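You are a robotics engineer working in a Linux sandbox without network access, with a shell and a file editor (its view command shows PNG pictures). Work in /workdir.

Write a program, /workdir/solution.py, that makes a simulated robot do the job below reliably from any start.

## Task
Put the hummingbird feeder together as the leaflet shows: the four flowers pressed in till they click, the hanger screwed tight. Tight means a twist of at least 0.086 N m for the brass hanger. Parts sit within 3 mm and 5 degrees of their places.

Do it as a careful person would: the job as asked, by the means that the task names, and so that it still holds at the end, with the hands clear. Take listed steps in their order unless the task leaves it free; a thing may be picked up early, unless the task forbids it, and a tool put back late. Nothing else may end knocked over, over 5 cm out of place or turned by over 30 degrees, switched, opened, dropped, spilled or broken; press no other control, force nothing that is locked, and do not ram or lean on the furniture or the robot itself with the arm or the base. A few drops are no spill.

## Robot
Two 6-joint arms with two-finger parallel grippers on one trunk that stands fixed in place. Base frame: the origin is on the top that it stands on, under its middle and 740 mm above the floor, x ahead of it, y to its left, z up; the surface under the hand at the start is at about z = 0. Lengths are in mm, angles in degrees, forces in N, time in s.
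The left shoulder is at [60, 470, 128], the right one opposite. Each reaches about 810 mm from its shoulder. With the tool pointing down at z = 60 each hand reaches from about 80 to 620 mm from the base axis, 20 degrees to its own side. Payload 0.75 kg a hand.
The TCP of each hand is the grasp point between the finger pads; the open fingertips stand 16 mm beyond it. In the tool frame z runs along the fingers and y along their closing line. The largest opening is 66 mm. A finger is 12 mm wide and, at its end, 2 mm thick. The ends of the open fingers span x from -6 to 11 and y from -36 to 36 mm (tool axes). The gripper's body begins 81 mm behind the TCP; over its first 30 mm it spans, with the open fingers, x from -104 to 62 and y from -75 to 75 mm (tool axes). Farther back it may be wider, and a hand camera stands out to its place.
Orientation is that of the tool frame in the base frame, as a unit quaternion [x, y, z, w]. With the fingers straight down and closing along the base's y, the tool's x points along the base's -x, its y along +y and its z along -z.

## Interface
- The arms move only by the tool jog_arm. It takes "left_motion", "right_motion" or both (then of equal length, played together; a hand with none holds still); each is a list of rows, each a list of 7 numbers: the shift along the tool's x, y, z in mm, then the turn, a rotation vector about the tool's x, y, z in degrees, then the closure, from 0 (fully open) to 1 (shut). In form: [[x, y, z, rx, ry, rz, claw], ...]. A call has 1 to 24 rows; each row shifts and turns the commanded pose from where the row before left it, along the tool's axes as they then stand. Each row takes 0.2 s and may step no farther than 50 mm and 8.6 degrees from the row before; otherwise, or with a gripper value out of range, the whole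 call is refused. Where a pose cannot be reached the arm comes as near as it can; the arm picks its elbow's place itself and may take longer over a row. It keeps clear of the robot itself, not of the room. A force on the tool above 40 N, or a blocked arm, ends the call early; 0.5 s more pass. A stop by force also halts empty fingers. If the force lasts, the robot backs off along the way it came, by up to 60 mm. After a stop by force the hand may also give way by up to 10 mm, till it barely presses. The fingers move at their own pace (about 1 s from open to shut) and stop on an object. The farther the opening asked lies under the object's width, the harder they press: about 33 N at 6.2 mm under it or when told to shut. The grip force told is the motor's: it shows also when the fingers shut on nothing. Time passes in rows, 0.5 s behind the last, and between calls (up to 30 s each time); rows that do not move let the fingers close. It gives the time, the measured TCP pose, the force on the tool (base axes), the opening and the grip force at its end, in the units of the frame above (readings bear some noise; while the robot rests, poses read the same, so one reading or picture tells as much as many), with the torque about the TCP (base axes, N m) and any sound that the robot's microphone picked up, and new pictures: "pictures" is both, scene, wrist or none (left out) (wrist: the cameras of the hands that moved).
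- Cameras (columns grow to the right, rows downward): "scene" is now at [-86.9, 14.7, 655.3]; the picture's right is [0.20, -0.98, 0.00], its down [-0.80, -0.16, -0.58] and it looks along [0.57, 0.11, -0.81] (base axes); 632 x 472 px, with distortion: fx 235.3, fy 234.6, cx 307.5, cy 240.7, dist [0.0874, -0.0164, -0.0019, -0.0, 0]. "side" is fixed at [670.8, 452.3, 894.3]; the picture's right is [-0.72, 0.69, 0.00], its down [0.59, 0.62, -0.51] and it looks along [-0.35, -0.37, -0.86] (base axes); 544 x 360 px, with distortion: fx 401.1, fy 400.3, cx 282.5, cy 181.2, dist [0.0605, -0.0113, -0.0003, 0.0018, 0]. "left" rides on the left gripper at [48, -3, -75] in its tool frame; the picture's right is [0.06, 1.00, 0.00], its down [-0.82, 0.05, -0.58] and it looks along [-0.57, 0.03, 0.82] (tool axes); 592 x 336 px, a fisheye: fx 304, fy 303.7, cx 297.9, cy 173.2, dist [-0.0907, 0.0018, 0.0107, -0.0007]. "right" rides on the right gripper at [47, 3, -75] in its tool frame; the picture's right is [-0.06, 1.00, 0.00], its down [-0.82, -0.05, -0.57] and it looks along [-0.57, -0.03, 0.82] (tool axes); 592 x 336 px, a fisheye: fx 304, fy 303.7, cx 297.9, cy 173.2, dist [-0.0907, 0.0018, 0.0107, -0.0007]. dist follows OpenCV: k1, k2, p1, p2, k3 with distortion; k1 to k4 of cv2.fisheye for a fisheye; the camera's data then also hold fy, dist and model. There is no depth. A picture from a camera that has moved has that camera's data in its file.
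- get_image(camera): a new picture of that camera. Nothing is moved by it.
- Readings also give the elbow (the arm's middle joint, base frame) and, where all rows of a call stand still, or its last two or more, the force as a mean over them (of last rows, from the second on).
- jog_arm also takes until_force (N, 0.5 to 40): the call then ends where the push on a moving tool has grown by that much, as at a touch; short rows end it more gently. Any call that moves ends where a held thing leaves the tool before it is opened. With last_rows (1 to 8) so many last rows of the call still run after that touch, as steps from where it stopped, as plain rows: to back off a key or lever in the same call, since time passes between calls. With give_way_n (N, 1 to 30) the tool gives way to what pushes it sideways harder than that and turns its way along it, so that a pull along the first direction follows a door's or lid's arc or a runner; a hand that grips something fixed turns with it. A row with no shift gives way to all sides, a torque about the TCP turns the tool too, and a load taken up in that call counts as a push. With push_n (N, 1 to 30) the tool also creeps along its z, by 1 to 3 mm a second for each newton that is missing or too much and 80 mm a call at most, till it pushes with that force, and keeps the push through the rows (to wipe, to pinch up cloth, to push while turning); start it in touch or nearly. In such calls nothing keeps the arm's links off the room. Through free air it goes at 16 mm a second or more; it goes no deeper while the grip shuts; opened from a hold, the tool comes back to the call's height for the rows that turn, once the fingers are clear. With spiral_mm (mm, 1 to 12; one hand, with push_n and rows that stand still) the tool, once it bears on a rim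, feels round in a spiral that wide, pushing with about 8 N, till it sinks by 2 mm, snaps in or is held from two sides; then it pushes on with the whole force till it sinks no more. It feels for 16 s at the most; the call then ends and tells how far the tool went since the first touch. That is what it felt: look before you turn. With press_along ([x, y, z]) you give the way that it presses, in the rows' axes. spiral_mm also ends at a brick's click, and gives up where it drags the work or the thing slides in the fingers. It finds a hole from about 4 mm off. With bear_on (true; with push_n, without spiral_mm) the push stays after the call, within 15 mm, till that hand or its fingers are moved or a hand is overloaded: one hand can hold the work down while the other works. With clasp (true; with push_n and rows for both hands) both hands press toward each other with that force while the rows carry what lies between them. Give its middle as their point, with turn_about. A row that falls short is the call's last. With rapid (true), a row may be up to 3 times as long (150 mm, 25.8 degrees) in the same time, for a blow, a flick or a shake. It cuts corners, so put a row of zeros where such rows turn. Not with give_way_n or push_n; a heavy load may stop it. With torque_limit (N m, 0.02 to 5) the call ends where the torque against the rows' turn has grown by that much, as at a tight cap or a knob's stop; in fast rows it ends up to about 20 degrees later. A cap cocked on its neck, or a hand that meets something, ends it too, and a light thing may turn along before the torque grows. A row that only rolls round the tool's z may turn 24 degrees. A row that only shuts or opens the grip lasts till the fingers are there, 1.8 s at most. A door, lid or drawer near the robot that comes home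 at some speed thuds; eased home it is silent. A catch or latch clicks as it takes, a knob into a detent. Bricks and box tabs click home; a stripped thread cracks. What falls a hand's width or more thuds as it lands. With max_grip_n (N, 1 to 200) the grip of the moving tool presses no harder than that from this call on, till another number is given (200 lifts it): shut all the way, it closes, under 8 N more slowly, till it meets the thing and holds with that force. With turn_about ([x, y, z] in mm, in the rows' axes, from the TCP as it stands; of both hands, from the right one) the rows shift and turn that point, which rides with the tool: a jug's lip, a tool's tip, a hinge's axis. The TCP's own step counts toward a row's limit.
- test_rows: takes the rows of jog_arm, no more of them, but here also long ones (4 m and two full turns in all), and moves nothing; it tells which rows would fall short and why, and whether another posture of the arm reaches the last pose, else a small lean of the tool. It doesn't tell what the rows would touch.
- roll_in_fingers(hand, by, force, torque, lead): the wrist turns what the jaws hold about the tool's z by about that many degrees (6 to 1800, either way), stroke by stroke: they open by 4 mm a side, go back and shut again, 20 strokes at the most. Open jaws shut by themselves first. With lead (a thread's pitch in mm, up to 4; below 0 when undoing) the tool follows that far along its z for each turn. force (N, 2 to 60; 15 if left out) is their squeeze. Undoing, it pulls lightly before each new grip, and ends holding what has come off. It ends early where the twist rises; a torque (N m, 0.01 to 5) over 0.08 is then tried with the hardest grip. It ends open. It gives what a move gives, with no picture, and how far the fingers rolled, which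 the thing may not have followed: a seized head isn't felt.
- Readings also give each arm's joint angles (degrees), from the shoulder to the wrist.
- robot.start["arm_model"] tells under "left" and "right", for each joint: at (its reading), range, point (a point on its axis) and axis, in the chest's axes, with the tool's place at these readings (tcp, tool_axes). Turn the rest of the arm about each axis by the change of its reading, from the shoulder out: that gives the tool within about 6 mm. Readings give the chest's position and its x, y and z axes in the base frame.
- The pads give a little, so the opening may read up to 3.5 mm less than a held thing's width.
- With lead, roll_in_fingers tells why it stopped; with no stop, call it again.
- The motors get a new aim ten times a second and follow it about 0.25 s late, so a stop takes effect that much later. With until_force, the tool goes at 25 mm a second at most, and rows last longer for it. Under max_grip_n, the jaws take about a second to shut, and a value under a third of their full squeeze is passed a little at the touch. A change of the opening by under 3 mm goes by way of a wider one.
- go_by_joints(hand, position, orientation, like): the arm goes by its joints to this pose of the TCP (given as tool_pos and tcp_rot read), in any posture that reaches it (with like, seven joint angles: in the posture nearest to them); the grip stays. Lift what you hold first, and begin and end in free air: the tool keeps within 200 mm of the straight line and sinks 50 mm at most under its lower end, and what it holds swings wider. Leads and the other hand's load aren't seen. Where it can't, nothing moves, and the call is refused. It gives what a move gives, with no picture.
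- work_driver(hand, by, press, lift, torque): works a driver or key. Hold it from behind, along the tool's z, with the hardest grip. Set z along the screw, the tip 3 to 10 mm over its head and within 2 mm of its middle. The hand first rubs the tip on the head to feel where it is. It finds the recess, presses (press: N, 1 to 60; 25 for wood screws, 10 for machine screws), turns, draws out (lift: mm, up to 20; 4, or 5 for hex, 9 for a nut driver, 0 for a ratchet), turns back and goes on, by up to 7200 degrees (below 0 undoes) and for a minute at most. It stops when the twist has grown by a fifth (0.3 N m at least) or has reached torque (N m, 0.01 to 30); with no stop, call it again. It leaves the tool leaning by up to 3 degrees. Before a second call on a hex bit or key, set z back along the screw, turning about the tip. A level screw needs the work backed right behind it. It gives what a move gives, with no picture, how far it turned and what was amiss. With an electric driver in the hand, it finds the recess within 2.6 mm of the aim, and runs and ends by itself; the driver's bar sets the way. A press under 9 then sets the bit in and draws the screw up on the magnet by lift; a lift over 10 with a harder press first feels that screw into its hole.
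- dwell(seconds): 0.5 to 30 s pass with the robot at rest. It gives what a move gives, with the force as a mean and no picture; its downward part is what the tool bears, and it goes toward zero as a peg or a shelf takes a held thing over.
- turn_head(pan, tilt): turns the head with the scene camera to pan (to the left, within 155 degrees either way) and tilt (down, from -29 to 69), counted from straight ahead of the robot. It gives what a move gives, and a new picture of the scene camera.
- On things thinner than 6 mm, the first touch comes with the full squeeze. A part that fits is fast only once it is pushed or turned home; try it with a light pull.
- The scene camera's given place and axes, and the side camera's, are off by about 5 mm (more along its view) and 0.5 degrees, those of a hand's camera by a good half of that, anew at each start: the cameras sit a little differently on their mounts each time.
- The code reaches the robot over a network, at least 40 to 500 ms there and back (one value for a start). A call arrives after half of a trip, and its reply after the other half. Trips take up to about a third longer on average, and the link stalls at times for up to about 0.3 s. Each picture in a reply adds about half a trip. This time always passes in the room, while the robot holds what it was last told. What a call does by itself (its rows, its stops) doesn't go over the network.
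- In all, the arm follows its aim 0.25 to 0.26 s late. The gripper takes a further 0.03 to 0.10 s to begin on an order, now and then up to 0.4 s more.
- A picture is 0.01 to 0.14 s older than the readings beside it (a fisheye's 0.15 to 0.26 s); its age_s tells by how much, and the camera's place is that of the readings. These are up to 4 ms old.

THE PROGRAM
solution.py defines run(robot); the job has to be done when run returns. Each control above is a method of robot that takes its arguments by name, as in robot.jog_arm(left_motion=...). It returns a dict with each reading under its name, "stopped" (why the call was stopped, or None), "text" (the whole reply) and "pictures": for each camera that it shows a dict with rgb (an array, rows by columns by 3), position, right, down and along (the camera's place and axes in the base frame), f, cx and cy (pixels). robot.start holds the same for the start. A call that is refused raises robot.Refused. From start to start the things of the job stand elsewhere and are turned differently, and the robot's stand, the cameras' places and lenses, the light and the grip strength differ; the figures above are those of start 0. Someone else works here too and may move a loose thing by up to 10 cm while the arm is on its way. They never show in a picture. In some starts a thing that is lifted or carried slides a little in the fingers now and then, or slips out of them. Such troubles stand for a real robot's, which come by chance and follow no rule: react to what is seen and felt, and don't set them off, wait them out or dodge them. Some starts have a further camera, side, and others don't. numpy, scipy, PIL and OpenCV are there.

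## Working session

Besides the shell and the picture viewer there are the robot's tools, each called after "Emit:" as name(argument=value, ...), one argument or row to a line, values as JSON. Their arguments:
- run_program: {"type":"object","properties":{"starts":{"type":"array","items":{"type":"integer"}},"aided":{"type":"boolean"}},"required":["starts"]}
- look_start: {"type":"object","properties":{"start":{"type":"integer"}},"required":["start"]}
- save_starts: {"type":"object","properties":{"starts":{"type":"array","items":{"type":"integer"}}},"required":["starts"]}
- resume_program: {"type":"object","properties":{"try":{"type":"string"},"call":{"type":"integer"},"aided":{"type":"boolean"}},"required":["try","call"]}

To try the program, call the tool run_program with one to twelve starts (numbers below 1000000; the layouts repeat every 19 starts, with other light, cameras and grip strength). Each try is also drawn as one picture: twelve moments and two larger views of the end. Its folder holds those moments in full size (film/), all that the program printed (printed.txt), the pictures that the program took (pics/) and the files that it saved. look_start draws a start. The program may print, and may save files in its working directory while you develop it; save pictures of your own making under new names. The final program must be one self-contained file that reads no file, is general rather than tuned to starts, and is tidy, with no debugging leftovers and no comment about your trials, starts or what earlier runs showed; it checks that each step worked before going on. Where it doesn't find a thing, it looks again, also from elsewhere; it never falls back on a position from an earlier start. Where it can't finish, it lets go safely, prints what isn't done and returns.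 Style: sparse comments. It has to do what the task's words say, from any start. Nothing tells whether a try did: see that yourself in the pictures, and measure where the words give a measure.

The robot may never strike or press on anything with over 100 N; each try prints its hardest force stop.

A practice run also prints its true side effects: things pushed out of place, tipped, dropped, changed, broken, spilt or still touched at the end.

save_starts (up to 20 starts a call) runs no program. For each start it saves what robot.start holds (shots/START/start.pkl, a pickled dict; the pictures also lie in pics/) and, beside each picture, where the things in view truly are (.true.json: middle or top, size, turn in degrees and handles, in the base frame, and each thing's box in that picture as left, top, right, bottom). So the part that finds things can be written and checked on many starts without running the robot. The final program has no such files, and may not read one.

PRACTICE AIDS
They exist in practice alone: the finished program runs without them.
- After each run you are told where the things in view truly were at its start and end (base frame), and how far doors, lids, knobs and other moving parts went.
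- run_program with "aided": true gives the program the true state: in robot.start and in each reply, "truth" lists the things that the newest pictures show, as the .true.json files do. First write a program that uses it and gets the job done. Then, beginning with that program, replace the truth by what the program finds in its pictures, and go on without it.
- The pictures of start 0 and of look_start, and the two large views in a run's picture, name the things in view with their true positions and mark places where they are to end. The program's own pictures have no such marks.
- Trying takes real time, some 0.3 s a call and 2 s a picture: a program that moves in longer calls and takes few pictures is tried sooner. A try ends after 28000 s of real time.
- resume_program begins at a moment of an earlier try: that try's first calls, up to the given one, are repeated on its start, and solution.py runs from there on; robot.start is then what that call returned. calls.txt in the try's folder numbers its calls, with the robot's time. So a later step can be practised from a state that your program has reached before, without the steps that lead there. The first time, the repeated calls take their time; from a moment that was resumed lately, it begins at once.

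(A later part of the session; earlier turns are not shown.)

```bash
cd /workdir && cat src/e_room.py; cat exp/logger.py; cat show.py
```

```text
# ---------------------------------------------------------------- the table

CELL = 3.0
XS, YS = np.arange(-30, 1000, CELL), np.arange(-780, 780, CELL)


def from_above(view, image, z):
    return view.sample(image, view.project(lattice(XS, YS, z)).reshape(len(XS), len(YS), 2))


def square(size):
    return np.ones((int(size / CELL),) * 2, np.uint8)


def pressure(gaps, margin):
    return (excess(margin, gaps) ** 2).sum(axis=-1)


class Room:
    """What stands where, and how the hands can move among it."""

    def __init__(self, arms):
        self.arms = arms
        self.loose, self.feeder = [], []
        self.board = self.table = self.tall = None
        self.fixtures = [(0, 0, 45, 900)] + [(*arm.chain.shoulder[:2], *size) for arm in arms for size in ((105, 30), (65, 175))]

    @property
    def things(self):
        return self.feeder + self.loose

    def partner(self, arm):
        return self.arms[1 - self.arms.index(arm)]

    def place(self, thing, pose):
        """Notes a thing's new pose; the parts of the feeder move as one."""
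        change = pose * thing.pose.inv()
        for part in self.feeder if thing in self.feeder else []:
            part.pose = change * part.pose
        thing.pose = pose

    def chart(self, view):
        """Finds the table top, and takes wide stretches that are not plain table (the leaflet, the wall) as tall."""
        shades = np.log(cv2.GaussianBlur(view.rgb, (0, 0), 1) + 0.1 * view.light)
        slope = np.hypot(*np.gradient(shades, axis=(0, 1))).max(axis=2)
        usual = np.median(view.sample(slope, view.project(lattice(range(120, 480, 10), range(-300, 300, 10), 0))))
        labels = ndimage.label(cv2.morphologyEx(np.uint8(slope < max(3 * usual, 0.015)), cv2.MORPH_OPEN, disc(7)))[0]
        plain = np.uint8(labels == 1 + np.argmax(np.bincount(labels.ravel())[1:])) * np.uint8(255)
        outline = cv2.convexHull(cv2.findNonZero(from_above(view, plain, 0)))
        self.table = cv2.fillConvexPoly(np.zeros((len(XS), len(YS)), np.uint8), outline, 1)
        other = from_above(view, ~plain & ~view.hidden, 0) > 127
        for thing in self.things:
            other &= np.hypot(XS[:, None] - thing.pose.p[0], YS - thing.pose.p[1]) > thing.kind.radius
        tall = cv2.erode(cv2.morphologyEx(np.uint8(other), cv2.MORPH_OPEN, square(270)), disc(5))
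        tall[XS < 400] = 0
        self.tall = np.minimum(cv2.distanceTransform(1 - tall, cv2.DIST_L2, 5) * CELL, 500)

    def find_board(self, view):
        wood = np.uint8(from_above(view, view.mask('wood'), BOARD_TOP) > 127) & self.table & (self.tall > 0)
        wood = cv2.morphologyEx(cv2.morphologyEx(wood, cv2.MORPH_CLOSE, disc(7)), cv2.MORPH_OPEN, disc(17))
        outlines = cv2.findContours(wood, cv2.RETR_EXTERNAL, cv2.CHAIN_APPROX_SIMPLE)[0]
        for outline in sorted(outlines, key=cv2.contourArea):
            corners = np.array([XS[0], YS[0]]) + CELL * cv2.boxPoints(cv2.minAreaRect(outline))[:, ::-1]
            sides = np.array(sorted(np.diff(corners[:3], axis=0), key=norm, reverse=True))
            if abs(norm(sides) - 2 * BOARD_HALF).max() < 45:
                self.board = upright([*corners.mean(axis=0), 0], heading(sides[0]))
                self.refit_board(view)

    def refit_board(self, view):
        found = fit([view], BOARD, self.board, slack=(8, 8, 0.3), tilt=0.2, spin=3)
        if found.good(0.5, 60):
            self.board = upright(found.pose.p * LEVEL, found.pose.yaw)

    def from_tall(self, points):
        if self.tall is None:
            return np.full(points.shape[:-1], 500.0)
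        cells = (points[..., 1::-1] - [YS[0], XS[0]]) / CELL
        return View.sample(self.tall, cells.reshape(-1, *cells.shape[-2:]), outside=500).reshape(points.shape[:-1])

    def from_board(self, points):
        if self.board is None:
            return np.full(points.shape[:-1], 500.0)
        outside = abs(self.board.inv()(points)[..., :2]) - BOARD_HALF
        return norm(excess(outside)) + np.minimum(outside.max(axis=-1), 0)

    def leads(self, view, kind):
        """Points toward which the view shows a patch like that kind's, the clearest first."""
        inner, outer = kind.footprint
        ticks = np.arange(-int(outer / CELL) - 8, int(outer / CELL) + 9) * CELL
        r = np.hypot(ticks, ticks[:, None])
        core, guard = (r >= inner) & (r <= outer), (r > outer + 10) & (r < outer + 22)
        colour = from_above(view, view.mask(kind.shape.colour) & ~view.hidden, kind.marks[0])
        score = cv2.filter2D(np.float32(colour) / 255, -1, core / core.sum() - guard / guard.sum())
        score *= self.table & (self.tall > 0) & (XS[:, None] < 700)
        points = []
        while score.max() > 0.15 and len(points) < 9:
            i, j = np.unravel_index(np.argmax(score), score.shape)
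            points.append(np.array([XS[i], YS[j], kind.marks[0]]))
            score[np.hypot(XS[:, None] - XS[i], YS - YS[j]) < outer + 12] = 0
        return points

    def isolate(self, view, thing):
        """The view without whatever might be taken for that thing or might hide it."""
        others = [other for other in self.things if other is not thing and other not in self.feeder[:2]]
        colour = thing.kind.shape.colour
        return view.without([(other.kind.shape, other.pose) for other in others if colour in ('red', other.kind.shape.colour)])

    def unexplained(self, view, colour, margin):
        pieces = [(shape, thing.pose) for thing in self.things for shape in (thing.kind.shape, thing.kind.shape.inset)]
        return view.without([(shape, pose) for shape, pose in pieces if shape and shape.colour == colour], margin)

    def gaps(self, poses, outline, ignore=None):
        """For each pose of this outline of balls: its gap to the table, then to each thing in the room."""
        points, radii = np.float32(poses(outline[:, :3])), outline[:, 3]
        x, y, z = np.moveaxis(points, -1, 0)

        def gap(level, top):
            return (np.maximum(level, z - top) - radii).min(axis=-1)

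        gaps = [gap(-np.inf, 0), gap(self.from_tall(points) - 8, 290), gap(self.from_board(points), BOARD_TOP)]
        gaps += [gap(np.hypot(x - cx, y - cy) - r, top) for cx, cy, r, top in self.fixtures]
        for thing in self.things:
            if thing is not ignore and not (ignore in self.feeder and thing in self.feeder):
                discs = [(r, *thing.pose(height * UP)) for r, height in thing.kind.outline]
                slant = norm(thing.pose.axis[:2])
                gaps.append(np.min([gap(np.hypot(x - cx, y - cy) - r, cz + r * slant) for r, cx, cy, cz in discs], axis=0))
        return np.stack(gaps, axis=-1)

    def gap_to_partner(self, arm, poses, outline):
        other = self.partner(arm)
        hand, (_, _, joints) = other.balls(), other.chain.frames(other.q + other.bias)
        body = np.vstack([np.c_[other.pose(hand[:, :3]), hand[:, 3]], balls(rod(joints[2], joints[3], 8), 45)])
        if other.held:
            body = np.vstack([body - [0, 0, sinking, 0] for sinking in (0, 20, 40)])
        distance, nearest = cKDTree(body[:, :3]).query(poses(outline[:, :3]))
        return (distance - body[nearest, 3] - outline[:, 3]).min(axis=-1)[..., None]

    def travel(self, arm, goal):
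        """Goes up, across and down; no higher than needed, so that what slips does not fall far."""
        chain, outline = arm.chain, arm.balls()
        start, end = arm.q + arm.bias, chain.joints(goal)
        if not chain.allows(end - arm.bias):
            raise Setback(f'the {arm.side} arm cannot reach')
        ends = chain.pose(np.array([start, end]))
        all_known = len(self.things) == 1 + sum(kind.count for kind in STEPS)
        floor = 25 if arm.held and all_known else 115
        routes = []
        for height in range(0, 331, 22):
            tops = chain.joints(chain.within_reach(ends.shifted(excess(height, ends.p[:, 2:]) * UP)), np.array([start[5], end[5]]))
            poses = chain.pose(np.vstack([np.linspace(*tops, 16), np.linspace(start, tops[0], 4), np.linspace(end, tops[1], 4)]))
            gaps = np.c_[self.gaps(poses, outline, arm.held), self.gap_to_partner(arm, poses, outline)]
            across, legs, given = gaps[:16].min(axis=0), gaps[16:].min(axis=0), gaps[[16, 20]].min(axis=0)
            cost = height + pressure(across[:1], floor) + pressure(across[1:], 28) + 10 * pressure(legs, np.minimum(given, 15))
            if chain.allows(tops - arm.bias).all() and (np.minimum(across, legs + 3) > np.minimum(given - 2, 0)).all():
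                routes.append((cost, [top for top, q in zip(tops, (start, end)) if abs(top - q).max() > 0.1] + [end]))
        if not routes:
            raise Setback(f'no clear way for the {arm.side} arm')
        arm.follow(np.array(min(routes, key=lambda route: route[0])[1]))

    def face(self, arm, point, distance, lean, yaw=0):
        """Brings the hand's camera to look at the point, as nearly from that side as there is room."""
        yaws, leans, farther = combinations(np.arange(-90, 91, 15), np.arange(-30, 56, 5), [0, 35, 70])
        R = hand_turn(heading(point - arm.chain.shoulder) + yaws, leans)
        hands = Pose(point - apply(R, arm.mount.p + np.outer(distance + farther, SIGHT)), R)
        gaps = np.c_[self.gaps(hands, arm.balls(), arm.held), self.gap_to_partner(arm, hands, arm.balls())]
        sight = balls(arm.mount.p + np.outer(np.linspace(0, distance - 35, 12), SIGHT), 0)
        cost = (arm.chain.strain(hands) + ((leans - lean) / 8) ** 2 + ((yaws - yaw) / 25) ** 2 + (farther / 30) ** 2
                + pressure(gaps[:, :1], 110) / 50 + pressure(gaps[:, 1:], 40) / 50
                + pressure(self.gap_to_partner(arm, hands, sight), 20) / 20)
        cost[(gaps.min(axis=1) < 8) | (gaps[:, -1] < 25)] = np.inf
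        if np.isinf(cost.min()):
            raise Setback(f'the {arm.side} hand has no room to look')
        self.travel(arm, hands[np.argmin(cost)])

    def park(self, *arms):
        """The hand that is farther from the feeder leaves first."""
        for arm in sorted(arms, key=lambda arm: -sum(norm(arm.pose.p - part.pose.p) for part in self.feeder)):
            if abs(arm.q + arm.bias - arm.chain.joints(arm.home)).max() > 8:
                self.travel(arm, arm.home)
            if not arm.in_step:
                arm.go_home_by_joints()


class Finder:
    """Keeps the room up to date: the head camera gives leads, and a hand's camera follows them up."""

    def __init__(self, robot, room):
        self.robot, self.room = robot, room
        self.calibration = Calibration(room.arms)
        self.hints = []
        self.basin_seen = False

    def missing(self, kinds):
        if BASIN in kinds:
            return [] if self.basin_seen else [BASIN]
        return [kind for kind in kinds if sum(thing.kind is kind for thing in self.room.things) < kind.count]

    def forget(self, thing):
        if thing in self.room.feeder:
            self.basin_seen, self.room.feeder[0].place = False, None
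        else:
            self.room.loose.remove(thing)
        self.hints.append((thing.kind, thing.pose.p * LEVEL + 15 * UP))

    def survey(self, needed, groups=([BASIN], [COVER], [CUP], [FLOWER, HANGER])):
        room = self.room
        room.park(*room.arms)
        view = View(self.robot.turn_head(pan=0, tilt=55)['pictures']['scene']).without_robot()
        room.chart(view)
        if room.board is None:
            room.find_board(view)
        for thing in room.feeder[:1] + room.loose:
            if not any(arm.held is thing for arm in room.arms) and not self.still_there(view, thing):
                self.forget(thing)
        hints, self.hints = self.hints, []
        for kinds in groups:
            for point in self.places_to_look(view, kinds, [point for kind, point in hints if kind in kinds], needed):
                if not self.missing(kinds):
                    break
                self.inspect(point, kinds)
            if not self.basin_seen:
                raise Setback('the basin is not to be seen')

    def still_there(self, view, thing):
        marks = view.project(thing.pose(np.outer(thing.kind.marks, UP)))
        return any(norm(view.project(point) - marks).min() < 8 for point in self.room.leads(view, thing.kind))

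    def places_to_look(self, view, kinds, hints, needed):
        room, colour = self.room, kinds[0].shape.colour
        for point in room.leads(view if BASIN in kinds else room.unexplained(view, colour, 5), kinds[-1]):
            if BASIN in kinds or room.unexplained(view, colour, 6).shows(view.project([point]))[0]:
                yield point
        yield from hints
        if room.board is not None and HANGER in kinds:
            yield from room.board([[-55, 0, 30], [55, 0, 30]])
        for point in sorted(lattice(range(150, 601, 150), range(-450, 451, 150), 15), key=lambda p: norm(p - 300 * EX)):
            if BASIN not in kinds and (needed not in kinds or any(thing.kind is needed for thing in room.loose)):
                break
            if room.from_tall(point[None])[0] > 0 and room.gaps(Pose(point), balls(20 * UP, 0))[3:8].min() > 20:
                yield point

    def supports(self, point):
        """The heights of what a part seen toward that point might rest on."""
        room = self.room
        outside = room.from_board(point[None])[0]
        heights = [0] * bool(outside > -40) + [BOARD_TOP] * bool(outside < 50)
        if len(room.feeder) > 1 and norm(point - room.feeder[0].pose.p) < 140:
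            heights += [FLOWER.mouth] + [HANGER.seat + 2] * (room.feeder[-1].kind is CUP)
        return heights

    def inspect(self, point, kinds):
        room, colour = self.room, kinds[0].shape.colour
        arm = min(room.arms, key=lambda arm: norm(point - arm.chain.shoulder) + 1000 * bool(arm.held))
        room.face(arm, point, 290 if BASIN in kinds else 240, 30 if BASIN in kinds else 10)
        view = arm.look()
        if room.from_board(point[None])[0] < 80:
            room.refit_board(view)
        while self.missing(kinds):
            rest = view if BASIN in kinds else room.unexplained(view, colour, 3)
            spots = [spot for spot in room.leads(rest, self.missing(kinds)[-1]) if norm(spot - point) < 120]
            sightings = (recognise(rest, self.missing(kinds), spot, self.supports(spot)) for spot in spots[:4])
            kind, found = next(filter(None, sightings), (None, None))
            if kind is None:
                break
            if kind is not BASIN:
                room.loose.append(Thing(kind, found.pose))
            elif not room.feeder:
                room.feeder.append(Thing(kind, upright(found.pose.p * LEVEL, found.pose.yaw)))
            self.basin_seen |= kind is BASIN
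            self.register(room.feeder[0] if kind is BASIN else room.loose[-1], [(arm, view, found)])

    def register(self, thing, sights):
        """Takes a thing's pose from (arm, view, fit) triples; True if they also served to calibrate the arms."""
        for _, _, found in sights:
            spin = (found.pose.inv() * thing.pose).yaw
            found.pose = found.pose * upright([0, 0, 0], spin - wrap(spin, thing.kind.period))
        pose = sights[0][2].pose
        on_table = thing.kind is BASIN or thing.kind is COVER and pose.p[2] < 8 and pose.tilt < 4
        used = on_table and self.calibration.add(thing, sights)
        if on_table:
            pose = self.calibration.pose(thing.place) if used else upright(pose.p * LEVEL, pose.yaw)
        self.room.place(thing, pose)
        return used

    def calibrate(self):
        """Each hand looks at its own fingers, then both look at the basin together from several sides."""
        room = self.room
        room.park(*room.arms)
        for arm in room.arms:
            arm.find_fingers()
        room.feeder, self.basin_seen, self.calibration = [], False, Calibration(room.arms)
        self.survey(None, [[BASIN]])
        basin = room.feeder[0]
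        for yaw, lean in ((0, 30), (-35, 35), (35, 25)):
            for arm in room.arms:
                room.face(arm, basin.pose(20 * UP), 290, lean, yaw)
            views = [(arm, arm.look()) for arm in room.arms]
            sights = [(arm, view, turned_right(view, BASIN, locate(view, basin, 120, tilt=8))) for arm, view in views]
            if not all(found.good(0.6, 100) for _, _, found in sights) or not self.register(basin, sights):
                raise Setback('the views of the basin do not agree')


import pickle, time, traceback
CLOCK_LIMIT = 1500


class Logged:
    def __init__(s, robot, out=None):
        s.robot, s.start, s.Refused, s.log, s.pics, s.arms, s.last = robot, robot.start, robot.Refused, [], [], [], robot.start
        s.out, s.depth, s.seen, s.keep = out or open('notes.txt', 'w'), 0, [], out is None

    def __getattr__(s, name):
        def call(**k):
            if s.last.get('clock', 0) > CLOCK_LIMIT: raise TimeoutError('clock')
            r = getattr(s.robot, name)(**k)
            if 'left_tool_pos' in r:
                s.last = {a: b for a, b in r.items() if a not in ('pictures', 'text')}
                s.log.append(dict(call=name, args=k, r=s.last, aim={a.side: a.aim.copy() for a in s.arms}, play={a.side: a.play.copy() for a in s.arms}, trim={a.side: a.trim.copy() for a in s.arms}))
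                extra = [l for l in r['text'].split('\n') if l and not l.startswith(('left_', 'right_', 'clock', 'chest', 'head pan', 'left joints allow', 'right joints allow', 'truth'))]
                if extra and name != 'turn_head': s.say('>>', ' | '.join(extra)[:400])
            else:
                s.log.append(dict(call=name, args=k))
            for h, p in (r.get('pictures') or {}).items():
                pic = {a: b for a, b in p.items() if a != 'rgb'}
                pic['jpg'] = cv2.imencode('.jpg', p['rgb'][..., ::-1], [cv2.IMWRITE_JPEG_QUALITY, 96, cv2.IMWRITE_JPEG_SAMPLING_FACTOR, 0x111111])[1]
                p['n'] = len(s.pics)
                s.pics.append(dict(h=h, pic=pic, truth=r.get('truth'), r=s.last, n=len(s.log), bias={a.side: a.bias.copy() for a in s.arms}, mount={a.side: a.mount.__dict__ for a in s.arms}, fits=[]))
            if r.get('truth'): s.seen = r['truth']
            return r
        return call

    def say(s, *a):
        with np.printoptions(precision=1, suppress=True, linewidth=200):
            print('[%d %.0fs p%d]' % (len(s.log), s.last.get('clock', 0), len(s.pics) - 1) + ' ' * s.depth, *[text(x) for x in a], file=s.out, flush=True)

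    def save(s, name='log.pkl'):
        pickle.dump(dict(log=s.log, pics=s.pics, start={a: b for a, b in s.start.items() if a != 'pictures'}), open(name, 'wb'))


def text(x):
    if isinstance(x, (float, np.floating)): return '%.2f' % x
    if isinstance(x, Arm): return x.side
    if isinstance(x, Kind): return x.name
    if isinstance(x, Thing): return x.kind.name.split()[-1] + text(x.pose)
    if isinstance(x, Pose): return '<%d poses>' % len(x) if x.p.ndim > 1 else '<%.1f %.1f %.1f y%.0f t%.1f>' % (*x.p, x.yaw, x.tilt)
    if isinstance(x, Fit): return 'fit%s %.2f/%d' % (text(x.pose), x.share, x.count)
    if isinstance(x, Grip): return 'grip%.0f' % x.height
    if isinstance(x, View): return 'p%s' % x.n
    if isinstance(x, (list, tuple)): return '(' + ' '.join(text(y) for y in x) + ')'
    if isinstance(x, np.ndarray) and x.size > 8: return '..'
    return str(x)


LOG = [None]


def trace(owner, name, before=True, after=None):
    orig = owner[name] if isinstance(owner, dict) else getattr(owner, name)
    skip = 0 if isinstance(owner, dict) else 1 - (owner is Arm)
    def wrapper(*a, **k):
        L = LOG[0]
        if before: L.say(name, *a[skip:])
        L.depth += 1
        try:
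            r = orig(*a, **k)
        except Setback as e:
            if not hasattr(e, 'told'): e.told = L.say('SETBACK', str(e))
            raise
        finally:
            L.depth -= 1
        if after: L.say(name, '->', *after(r, *a))
        return r
    if isinstance(owner, dict): owner[name] = wrapper
    else: setattr(owner, name, wrapper)


def note_fit(view, kind, found):
    if view.n is not None: LOG[0].pics[view.n]['fits'].append((kind.name.split()[-1] if found.shape is not COVER_ON_BASIN else 'feeder', found.pose.__dict__, view.pose.__dict__, found.share, found.count))
    return view, kind, found


def true(thing):
    near = [t for t in LOG[0].seen if thing.kind.name.split()[-1] == t['name'].split()[-1]]
    if not near: return ''
    t = min(near, key=lambda t: norm(np.array(t['centre']) - thing.pose(thing.kind.shape.middle)))
    return 'true', np.array(t['centre']), t['yaw'], t['tilt'], t['foot_top_z'], 'err', thing.pose(thing.kind.shape.middle) - t['centre']


_view_init = View.__init__
def view_init(s, picture):
    _view_init(s, picture); s.n = picture.get('n')
View.__init__ = view_init
for _n in 'advance grasp close_on lift set_down let_go recover put_aside lower_and_let_go mount enter line_up accept resume_screwing screw stroke'.split():
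    if hasattr(Job, _n): trace(Job, _n)
trace(Job, 'check_hold', False, lambda r, s, arm, view: (*note_fit(view, arm.held.kind, r), 'in hand', arm.in_hand, 'w', arm.width))
trace(Job, 'measure', False, lambda r, s, arm, thing, anchor: (thing, anchor, 'rel', anchor.pose.inv() * thing.pose, true(thing), true(anchor)))
trace(Planner, 'plan', False, lambda r, s, thing, *a: (r[0], thing.kind.holds[r[1]], *r[2:]))
trace(Planner, 'basin_spot', False, lambda r, *a: r)
for _n in 'survey inspect forget calibrate'.split(): trace(Finder, _n)
trace(Finder, 'register', False, lambda r, s, thing, sights: (thing, true(thing), *([a.bias for a in s.room.arms] if thing.kind in (BASIN, COVER) else [])))
trace(Calibration, 'solve', False, lambda r, s: (r,))
trace(Room, 'find_board', False, lambda r, s, view: ('board', s.board))
trace(Room, 'travel', False, lambda r, s, arm, goal: (arm, goal, 'err', goal.error_to(arm.pose) * [1, 1, 1, 57.3, 57.3, 57.3], arm.q))
trace(Arm, 'line', False, lambda r, s, goal, *a: (s, goal, 'err', goal.error_to(s.pose) * [1, 1, 1, 57.3, 57.3, 57.3], 'F', np.array(LOG[0].last[s.side + '_wrist_force'])))
trace(Arm, 'nudge', False, lambda r, s, point, shift: (s, shift, s.pose(s.in_hand.p) - point - shift))
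trace(Arm, 'dip', False, lambda r, s, point, depth: (s, depth, s.pose(s.in_hand.p) - point, 'F', np.array(LOG[0].last[s.side + '_wrist_force'])))
trace(Arm, 'press', False, lambda r, s, force: (s, force, s.pose, 'F', np.array(LOG[0].last[s.side + '_wrist_force']), s.heard))
trace(Arm, 'open', False, lambda r, s, width: (s, width, s.width))
trace(Arm, 'find_fingers', False, lambda r, s: (s, s.mount.p - s.told_mount.p))
trace(globals(), 'locate', False, lambda r, view, thing, *a: note_fit(view, thing.kind, r))
trace(globals(), 'recognise', False, lambda r, view, kinds, point, supports: (point, note_fit(view, *r) if r else None))
_send = Arm.send
def send(s, aims, wait=2):
    _send(s, aims, wait)
    if s.grip is HANGER.grips[0] and not s.held and s.opening == 0 and len(aims): LOG[0].say('tw', s.q[5], s.twist, s.pose.p, 'F', np.array(LOG[0].last[s.side + '_wrist_force']), s.width)
Arm.send = send


def run(robot, out=None):
    robot = LOG[0] = Logged(robot, out)
    job = Job(robot)
    robot.arms = job.arms
    try:
        job.run()
    except Exception:
        robot.say(traceback.format_exc())
        print(traceback.format_exc()[-200:])
    if out is None: robot.save()
    return job
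# dev: show.py <dir> <pic numbers or a-b> : logged pictures with their fits
from dev import *
d=sys.argv[1]; L=pickle.load(open(d+'/log.pkl','rb')); ims=[]; zoom='z' in sys.argv
for a in sys.argv[2:]:
    if a=='z': continue
    for n in (range(int(a.split('-')[0]),int(a.split('-')[1])+1) if '-' in a else [int(a)]):
        e=L['pics'][n]; v=View(pic(e)); im=np.uint8(255*(v.rgb[...,::-1]/255)**.8); im=cv2.resize(im,None,fx=2,fy=2,interpolation=cv2.INTER_CUBIC)
        for name,P,V,share,count in e['fits']:
            v.pose=Pose(**V); P=Pose(**P); S=KINDS[name].shape
            if zoom: z=draw(v,S,P,330); cv2.putText(z,'%d %s %.2f/%d'%(n,name,share,count),(3,14),0,.5,(255,255,255),1); ims.append(z); continue
            X,D,off=match_edges(v,S,P,2)
            for p,o in zip(v.project(P(X)),off): cv2.circle(im,tuple(np.int32((p*2+.5)*16)),18,(0,255,0) if abs(o)<1 else (255,0,255),-1,cv2.LINE_AA,4)
        if not zoom:
            im=cv2.resize(im,(660,int(660*im.shape[0]/im.shape[1])),interpolation=cv2.INTER_AREA); cv2.putText(im,'%d %s'%(n,e['h']),(3,16),0,.6,(255,255,255),2); ims.append(im)
H=max(i.shape[0] for i in ims); ims=[np.pad(i,((0,H-i.shape[0]),(0,0),(0,0))) for i in ims]; c=min(len(ims),6 if zoom else 3 if len(ims)>4 else 2); ims+=[ims[0]*0]*(-len(ims)%c)
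cv2.imwrite('v/s.png',np.vstack([np.hstack(ims[i:i+c]) for i in range(0,len(ims),c)]))
```

```bash
cd /workdir && wc -l runs/014*/notes.txt; grep -n "SETBACK\|advance\| mount \|\]mount\|accept\|screw" runs/014_start103/notes.txt | cut -c1-200 | head -90
```

```text
   887 runs/014_start101/notes.txt
  1607 runs/014_start103/notes.txt
  1483 runs/014_start116/notes.txt
   687 runs/014_start118/notes.txt
  4664 total
1:[0 0s p-1] advance cover
92:[56 98s p22] advance cover
127:[74 129s p30]  mount left <223.7 18.3 19.6 y0 t0.0> <224.5 15.4 50.6 y105 t180.0>
237:[141 210s p58]   accept left cover<227.3 20.8 19.6 y-32 t0.2> basin<227.3 20.8 0.0 y59 t0.0> <0.0 0.0 19.6 y-59 t0.0> 2.50
243:[143 210s p60] advance flower
270:[160 243s p66]  mount left <188.3 45.8 23.0 y0 t0.0> <189.1 42.9 52.5 y105 t180.0>
380:[229 326s p94]   accept left flower<190.3 47.5 23.0 y90 t0.1> cover<230.1 20.7 19.6 y-34 t0.0> <-47.9 0.0 3.4 y32 t0.0> 2.50
386:[231 326s p96] advance flower
423:[254 373s p103] advance flower
449:[270 400s p109]  mount left <199.2 -36.2 23.0 y0 t0.0> <199.2 -38.5 52.7 y90 t175.0>
512:[311 455s p123]   accept left flower<198.3 -32.7 23.0 y-44 t1.3> cover<222.8 8.4 19.6 y-31 t0.0> <0.0 -47.9 3.4 y28 t0.0> 1
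518:[313 455s p125]    SETBACK the flower does not sit right
521:[313 455s p125] advance flower
548:[329 486s p131]  mount left <259.2 -18.0 23.0 y0 t0.0> <262.1 -18.8 52.5 y165 t180.0>
607:[363 531s p145]   accept left flower<259.4 -14.5 23.0 y13 t0.4> cover<217.4 8.4 19.6 y-29 t0.0> <47.9 -0.0 3.4 y30 t0.0> 2.50
613:[365 531s p147] advance flower
633:[379 561s p152]  mount right <195.8 -34.7 23.0 y0 t0.0> <198.5 -29.9 51.0 y-120 t160.0>
693:[413 608s p166]   accept right flower<197.9 -37.0 23.0 y-135 t0.2> cover<219.4 5.8 19.6 y-27 t0.0> <0.0 -47.9 3.4 y28 t0.0> 2.50
699:[415 608s p168] advance flower
718:[427 631s p173]  mount right <241.3 48.6 23.0 y0 t0.0> <242.8 51.2 52.5 y-120 t180.0>
757:[445 661s p181]   accept right flower<239.0 50.6 23.0 y27 t0.3> cover<219.4 6.9 19.6 y-24 t0.0> <0.0 47.9 3.4 y27 t0.0> 2.50
763:[447 661s p183]    SETBACK the flower does not sit right
766:[447 661s p183] advance flower
787:[461 691s p188]  mount left <238.3 53.7 23.0 y0 t0.0> <239.1 50.8 52.5 y105 t180.0>
877:[505 744s p210]   accept left flower<201.8 75.6 23.0 y31 t0.8> cover<181.0 32.4 19.6 y-26 t0.0> <-0.0 47.9 3.4 y23 t0.0> 2.50
883:[507 744s p212] advance ant guard cup
920:[529 785s p219] advance ant guard cup
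943:[542 807s p225]  mount left <220.8 8.9 48.3 y0 t0.0> <221.6 6.0 72.3 y105 t180.0>
1003:[579 856s p239]   accept left cup<219.9 10.8 48.3 y-57 t0.4> cover<219.9 10.8 19.6 y-33 t0.0> <-0.0 -0.0 28.7 y31 t0.0> 2.50
1009:[581 856s p241] advance hanger
1041:[603 897s p247] advance hanger
1064:[617 918s p253]  mount right <221.8 10.4 70.3 y0 t0.0> <221.8 10.4 132.3 y-105 t180.0>
1118:[642 948s p267]   screw right hanger<221.0 8.8 73.4 y74 t2.6>
1138:[658 983s p268]     SETBACK the hanger is not where it was
1144:[660 987s p268] advance hanger
1230:[722 1092s p299]  SETBACK no hanger is to be seen
1233:[722 1092s p299] advance hanger
1319:[785 1196s p330]  SETBACK no hanger is to be seen
1322:[785 1196s p330] advance hanger
1406:[848 1300s p361]  SETBACK no hanger is to be seen
1409:[848 1300s p361] advance hanger
1497:[911 1405s p392]  SETBACK no hanger is to be seen
1500:[911 1405s p392] advance hanger
1581:    if not self.attempt(self.advance, self.remaining()[0]):
1588:  File "solution.py", line 1351, in advance
```

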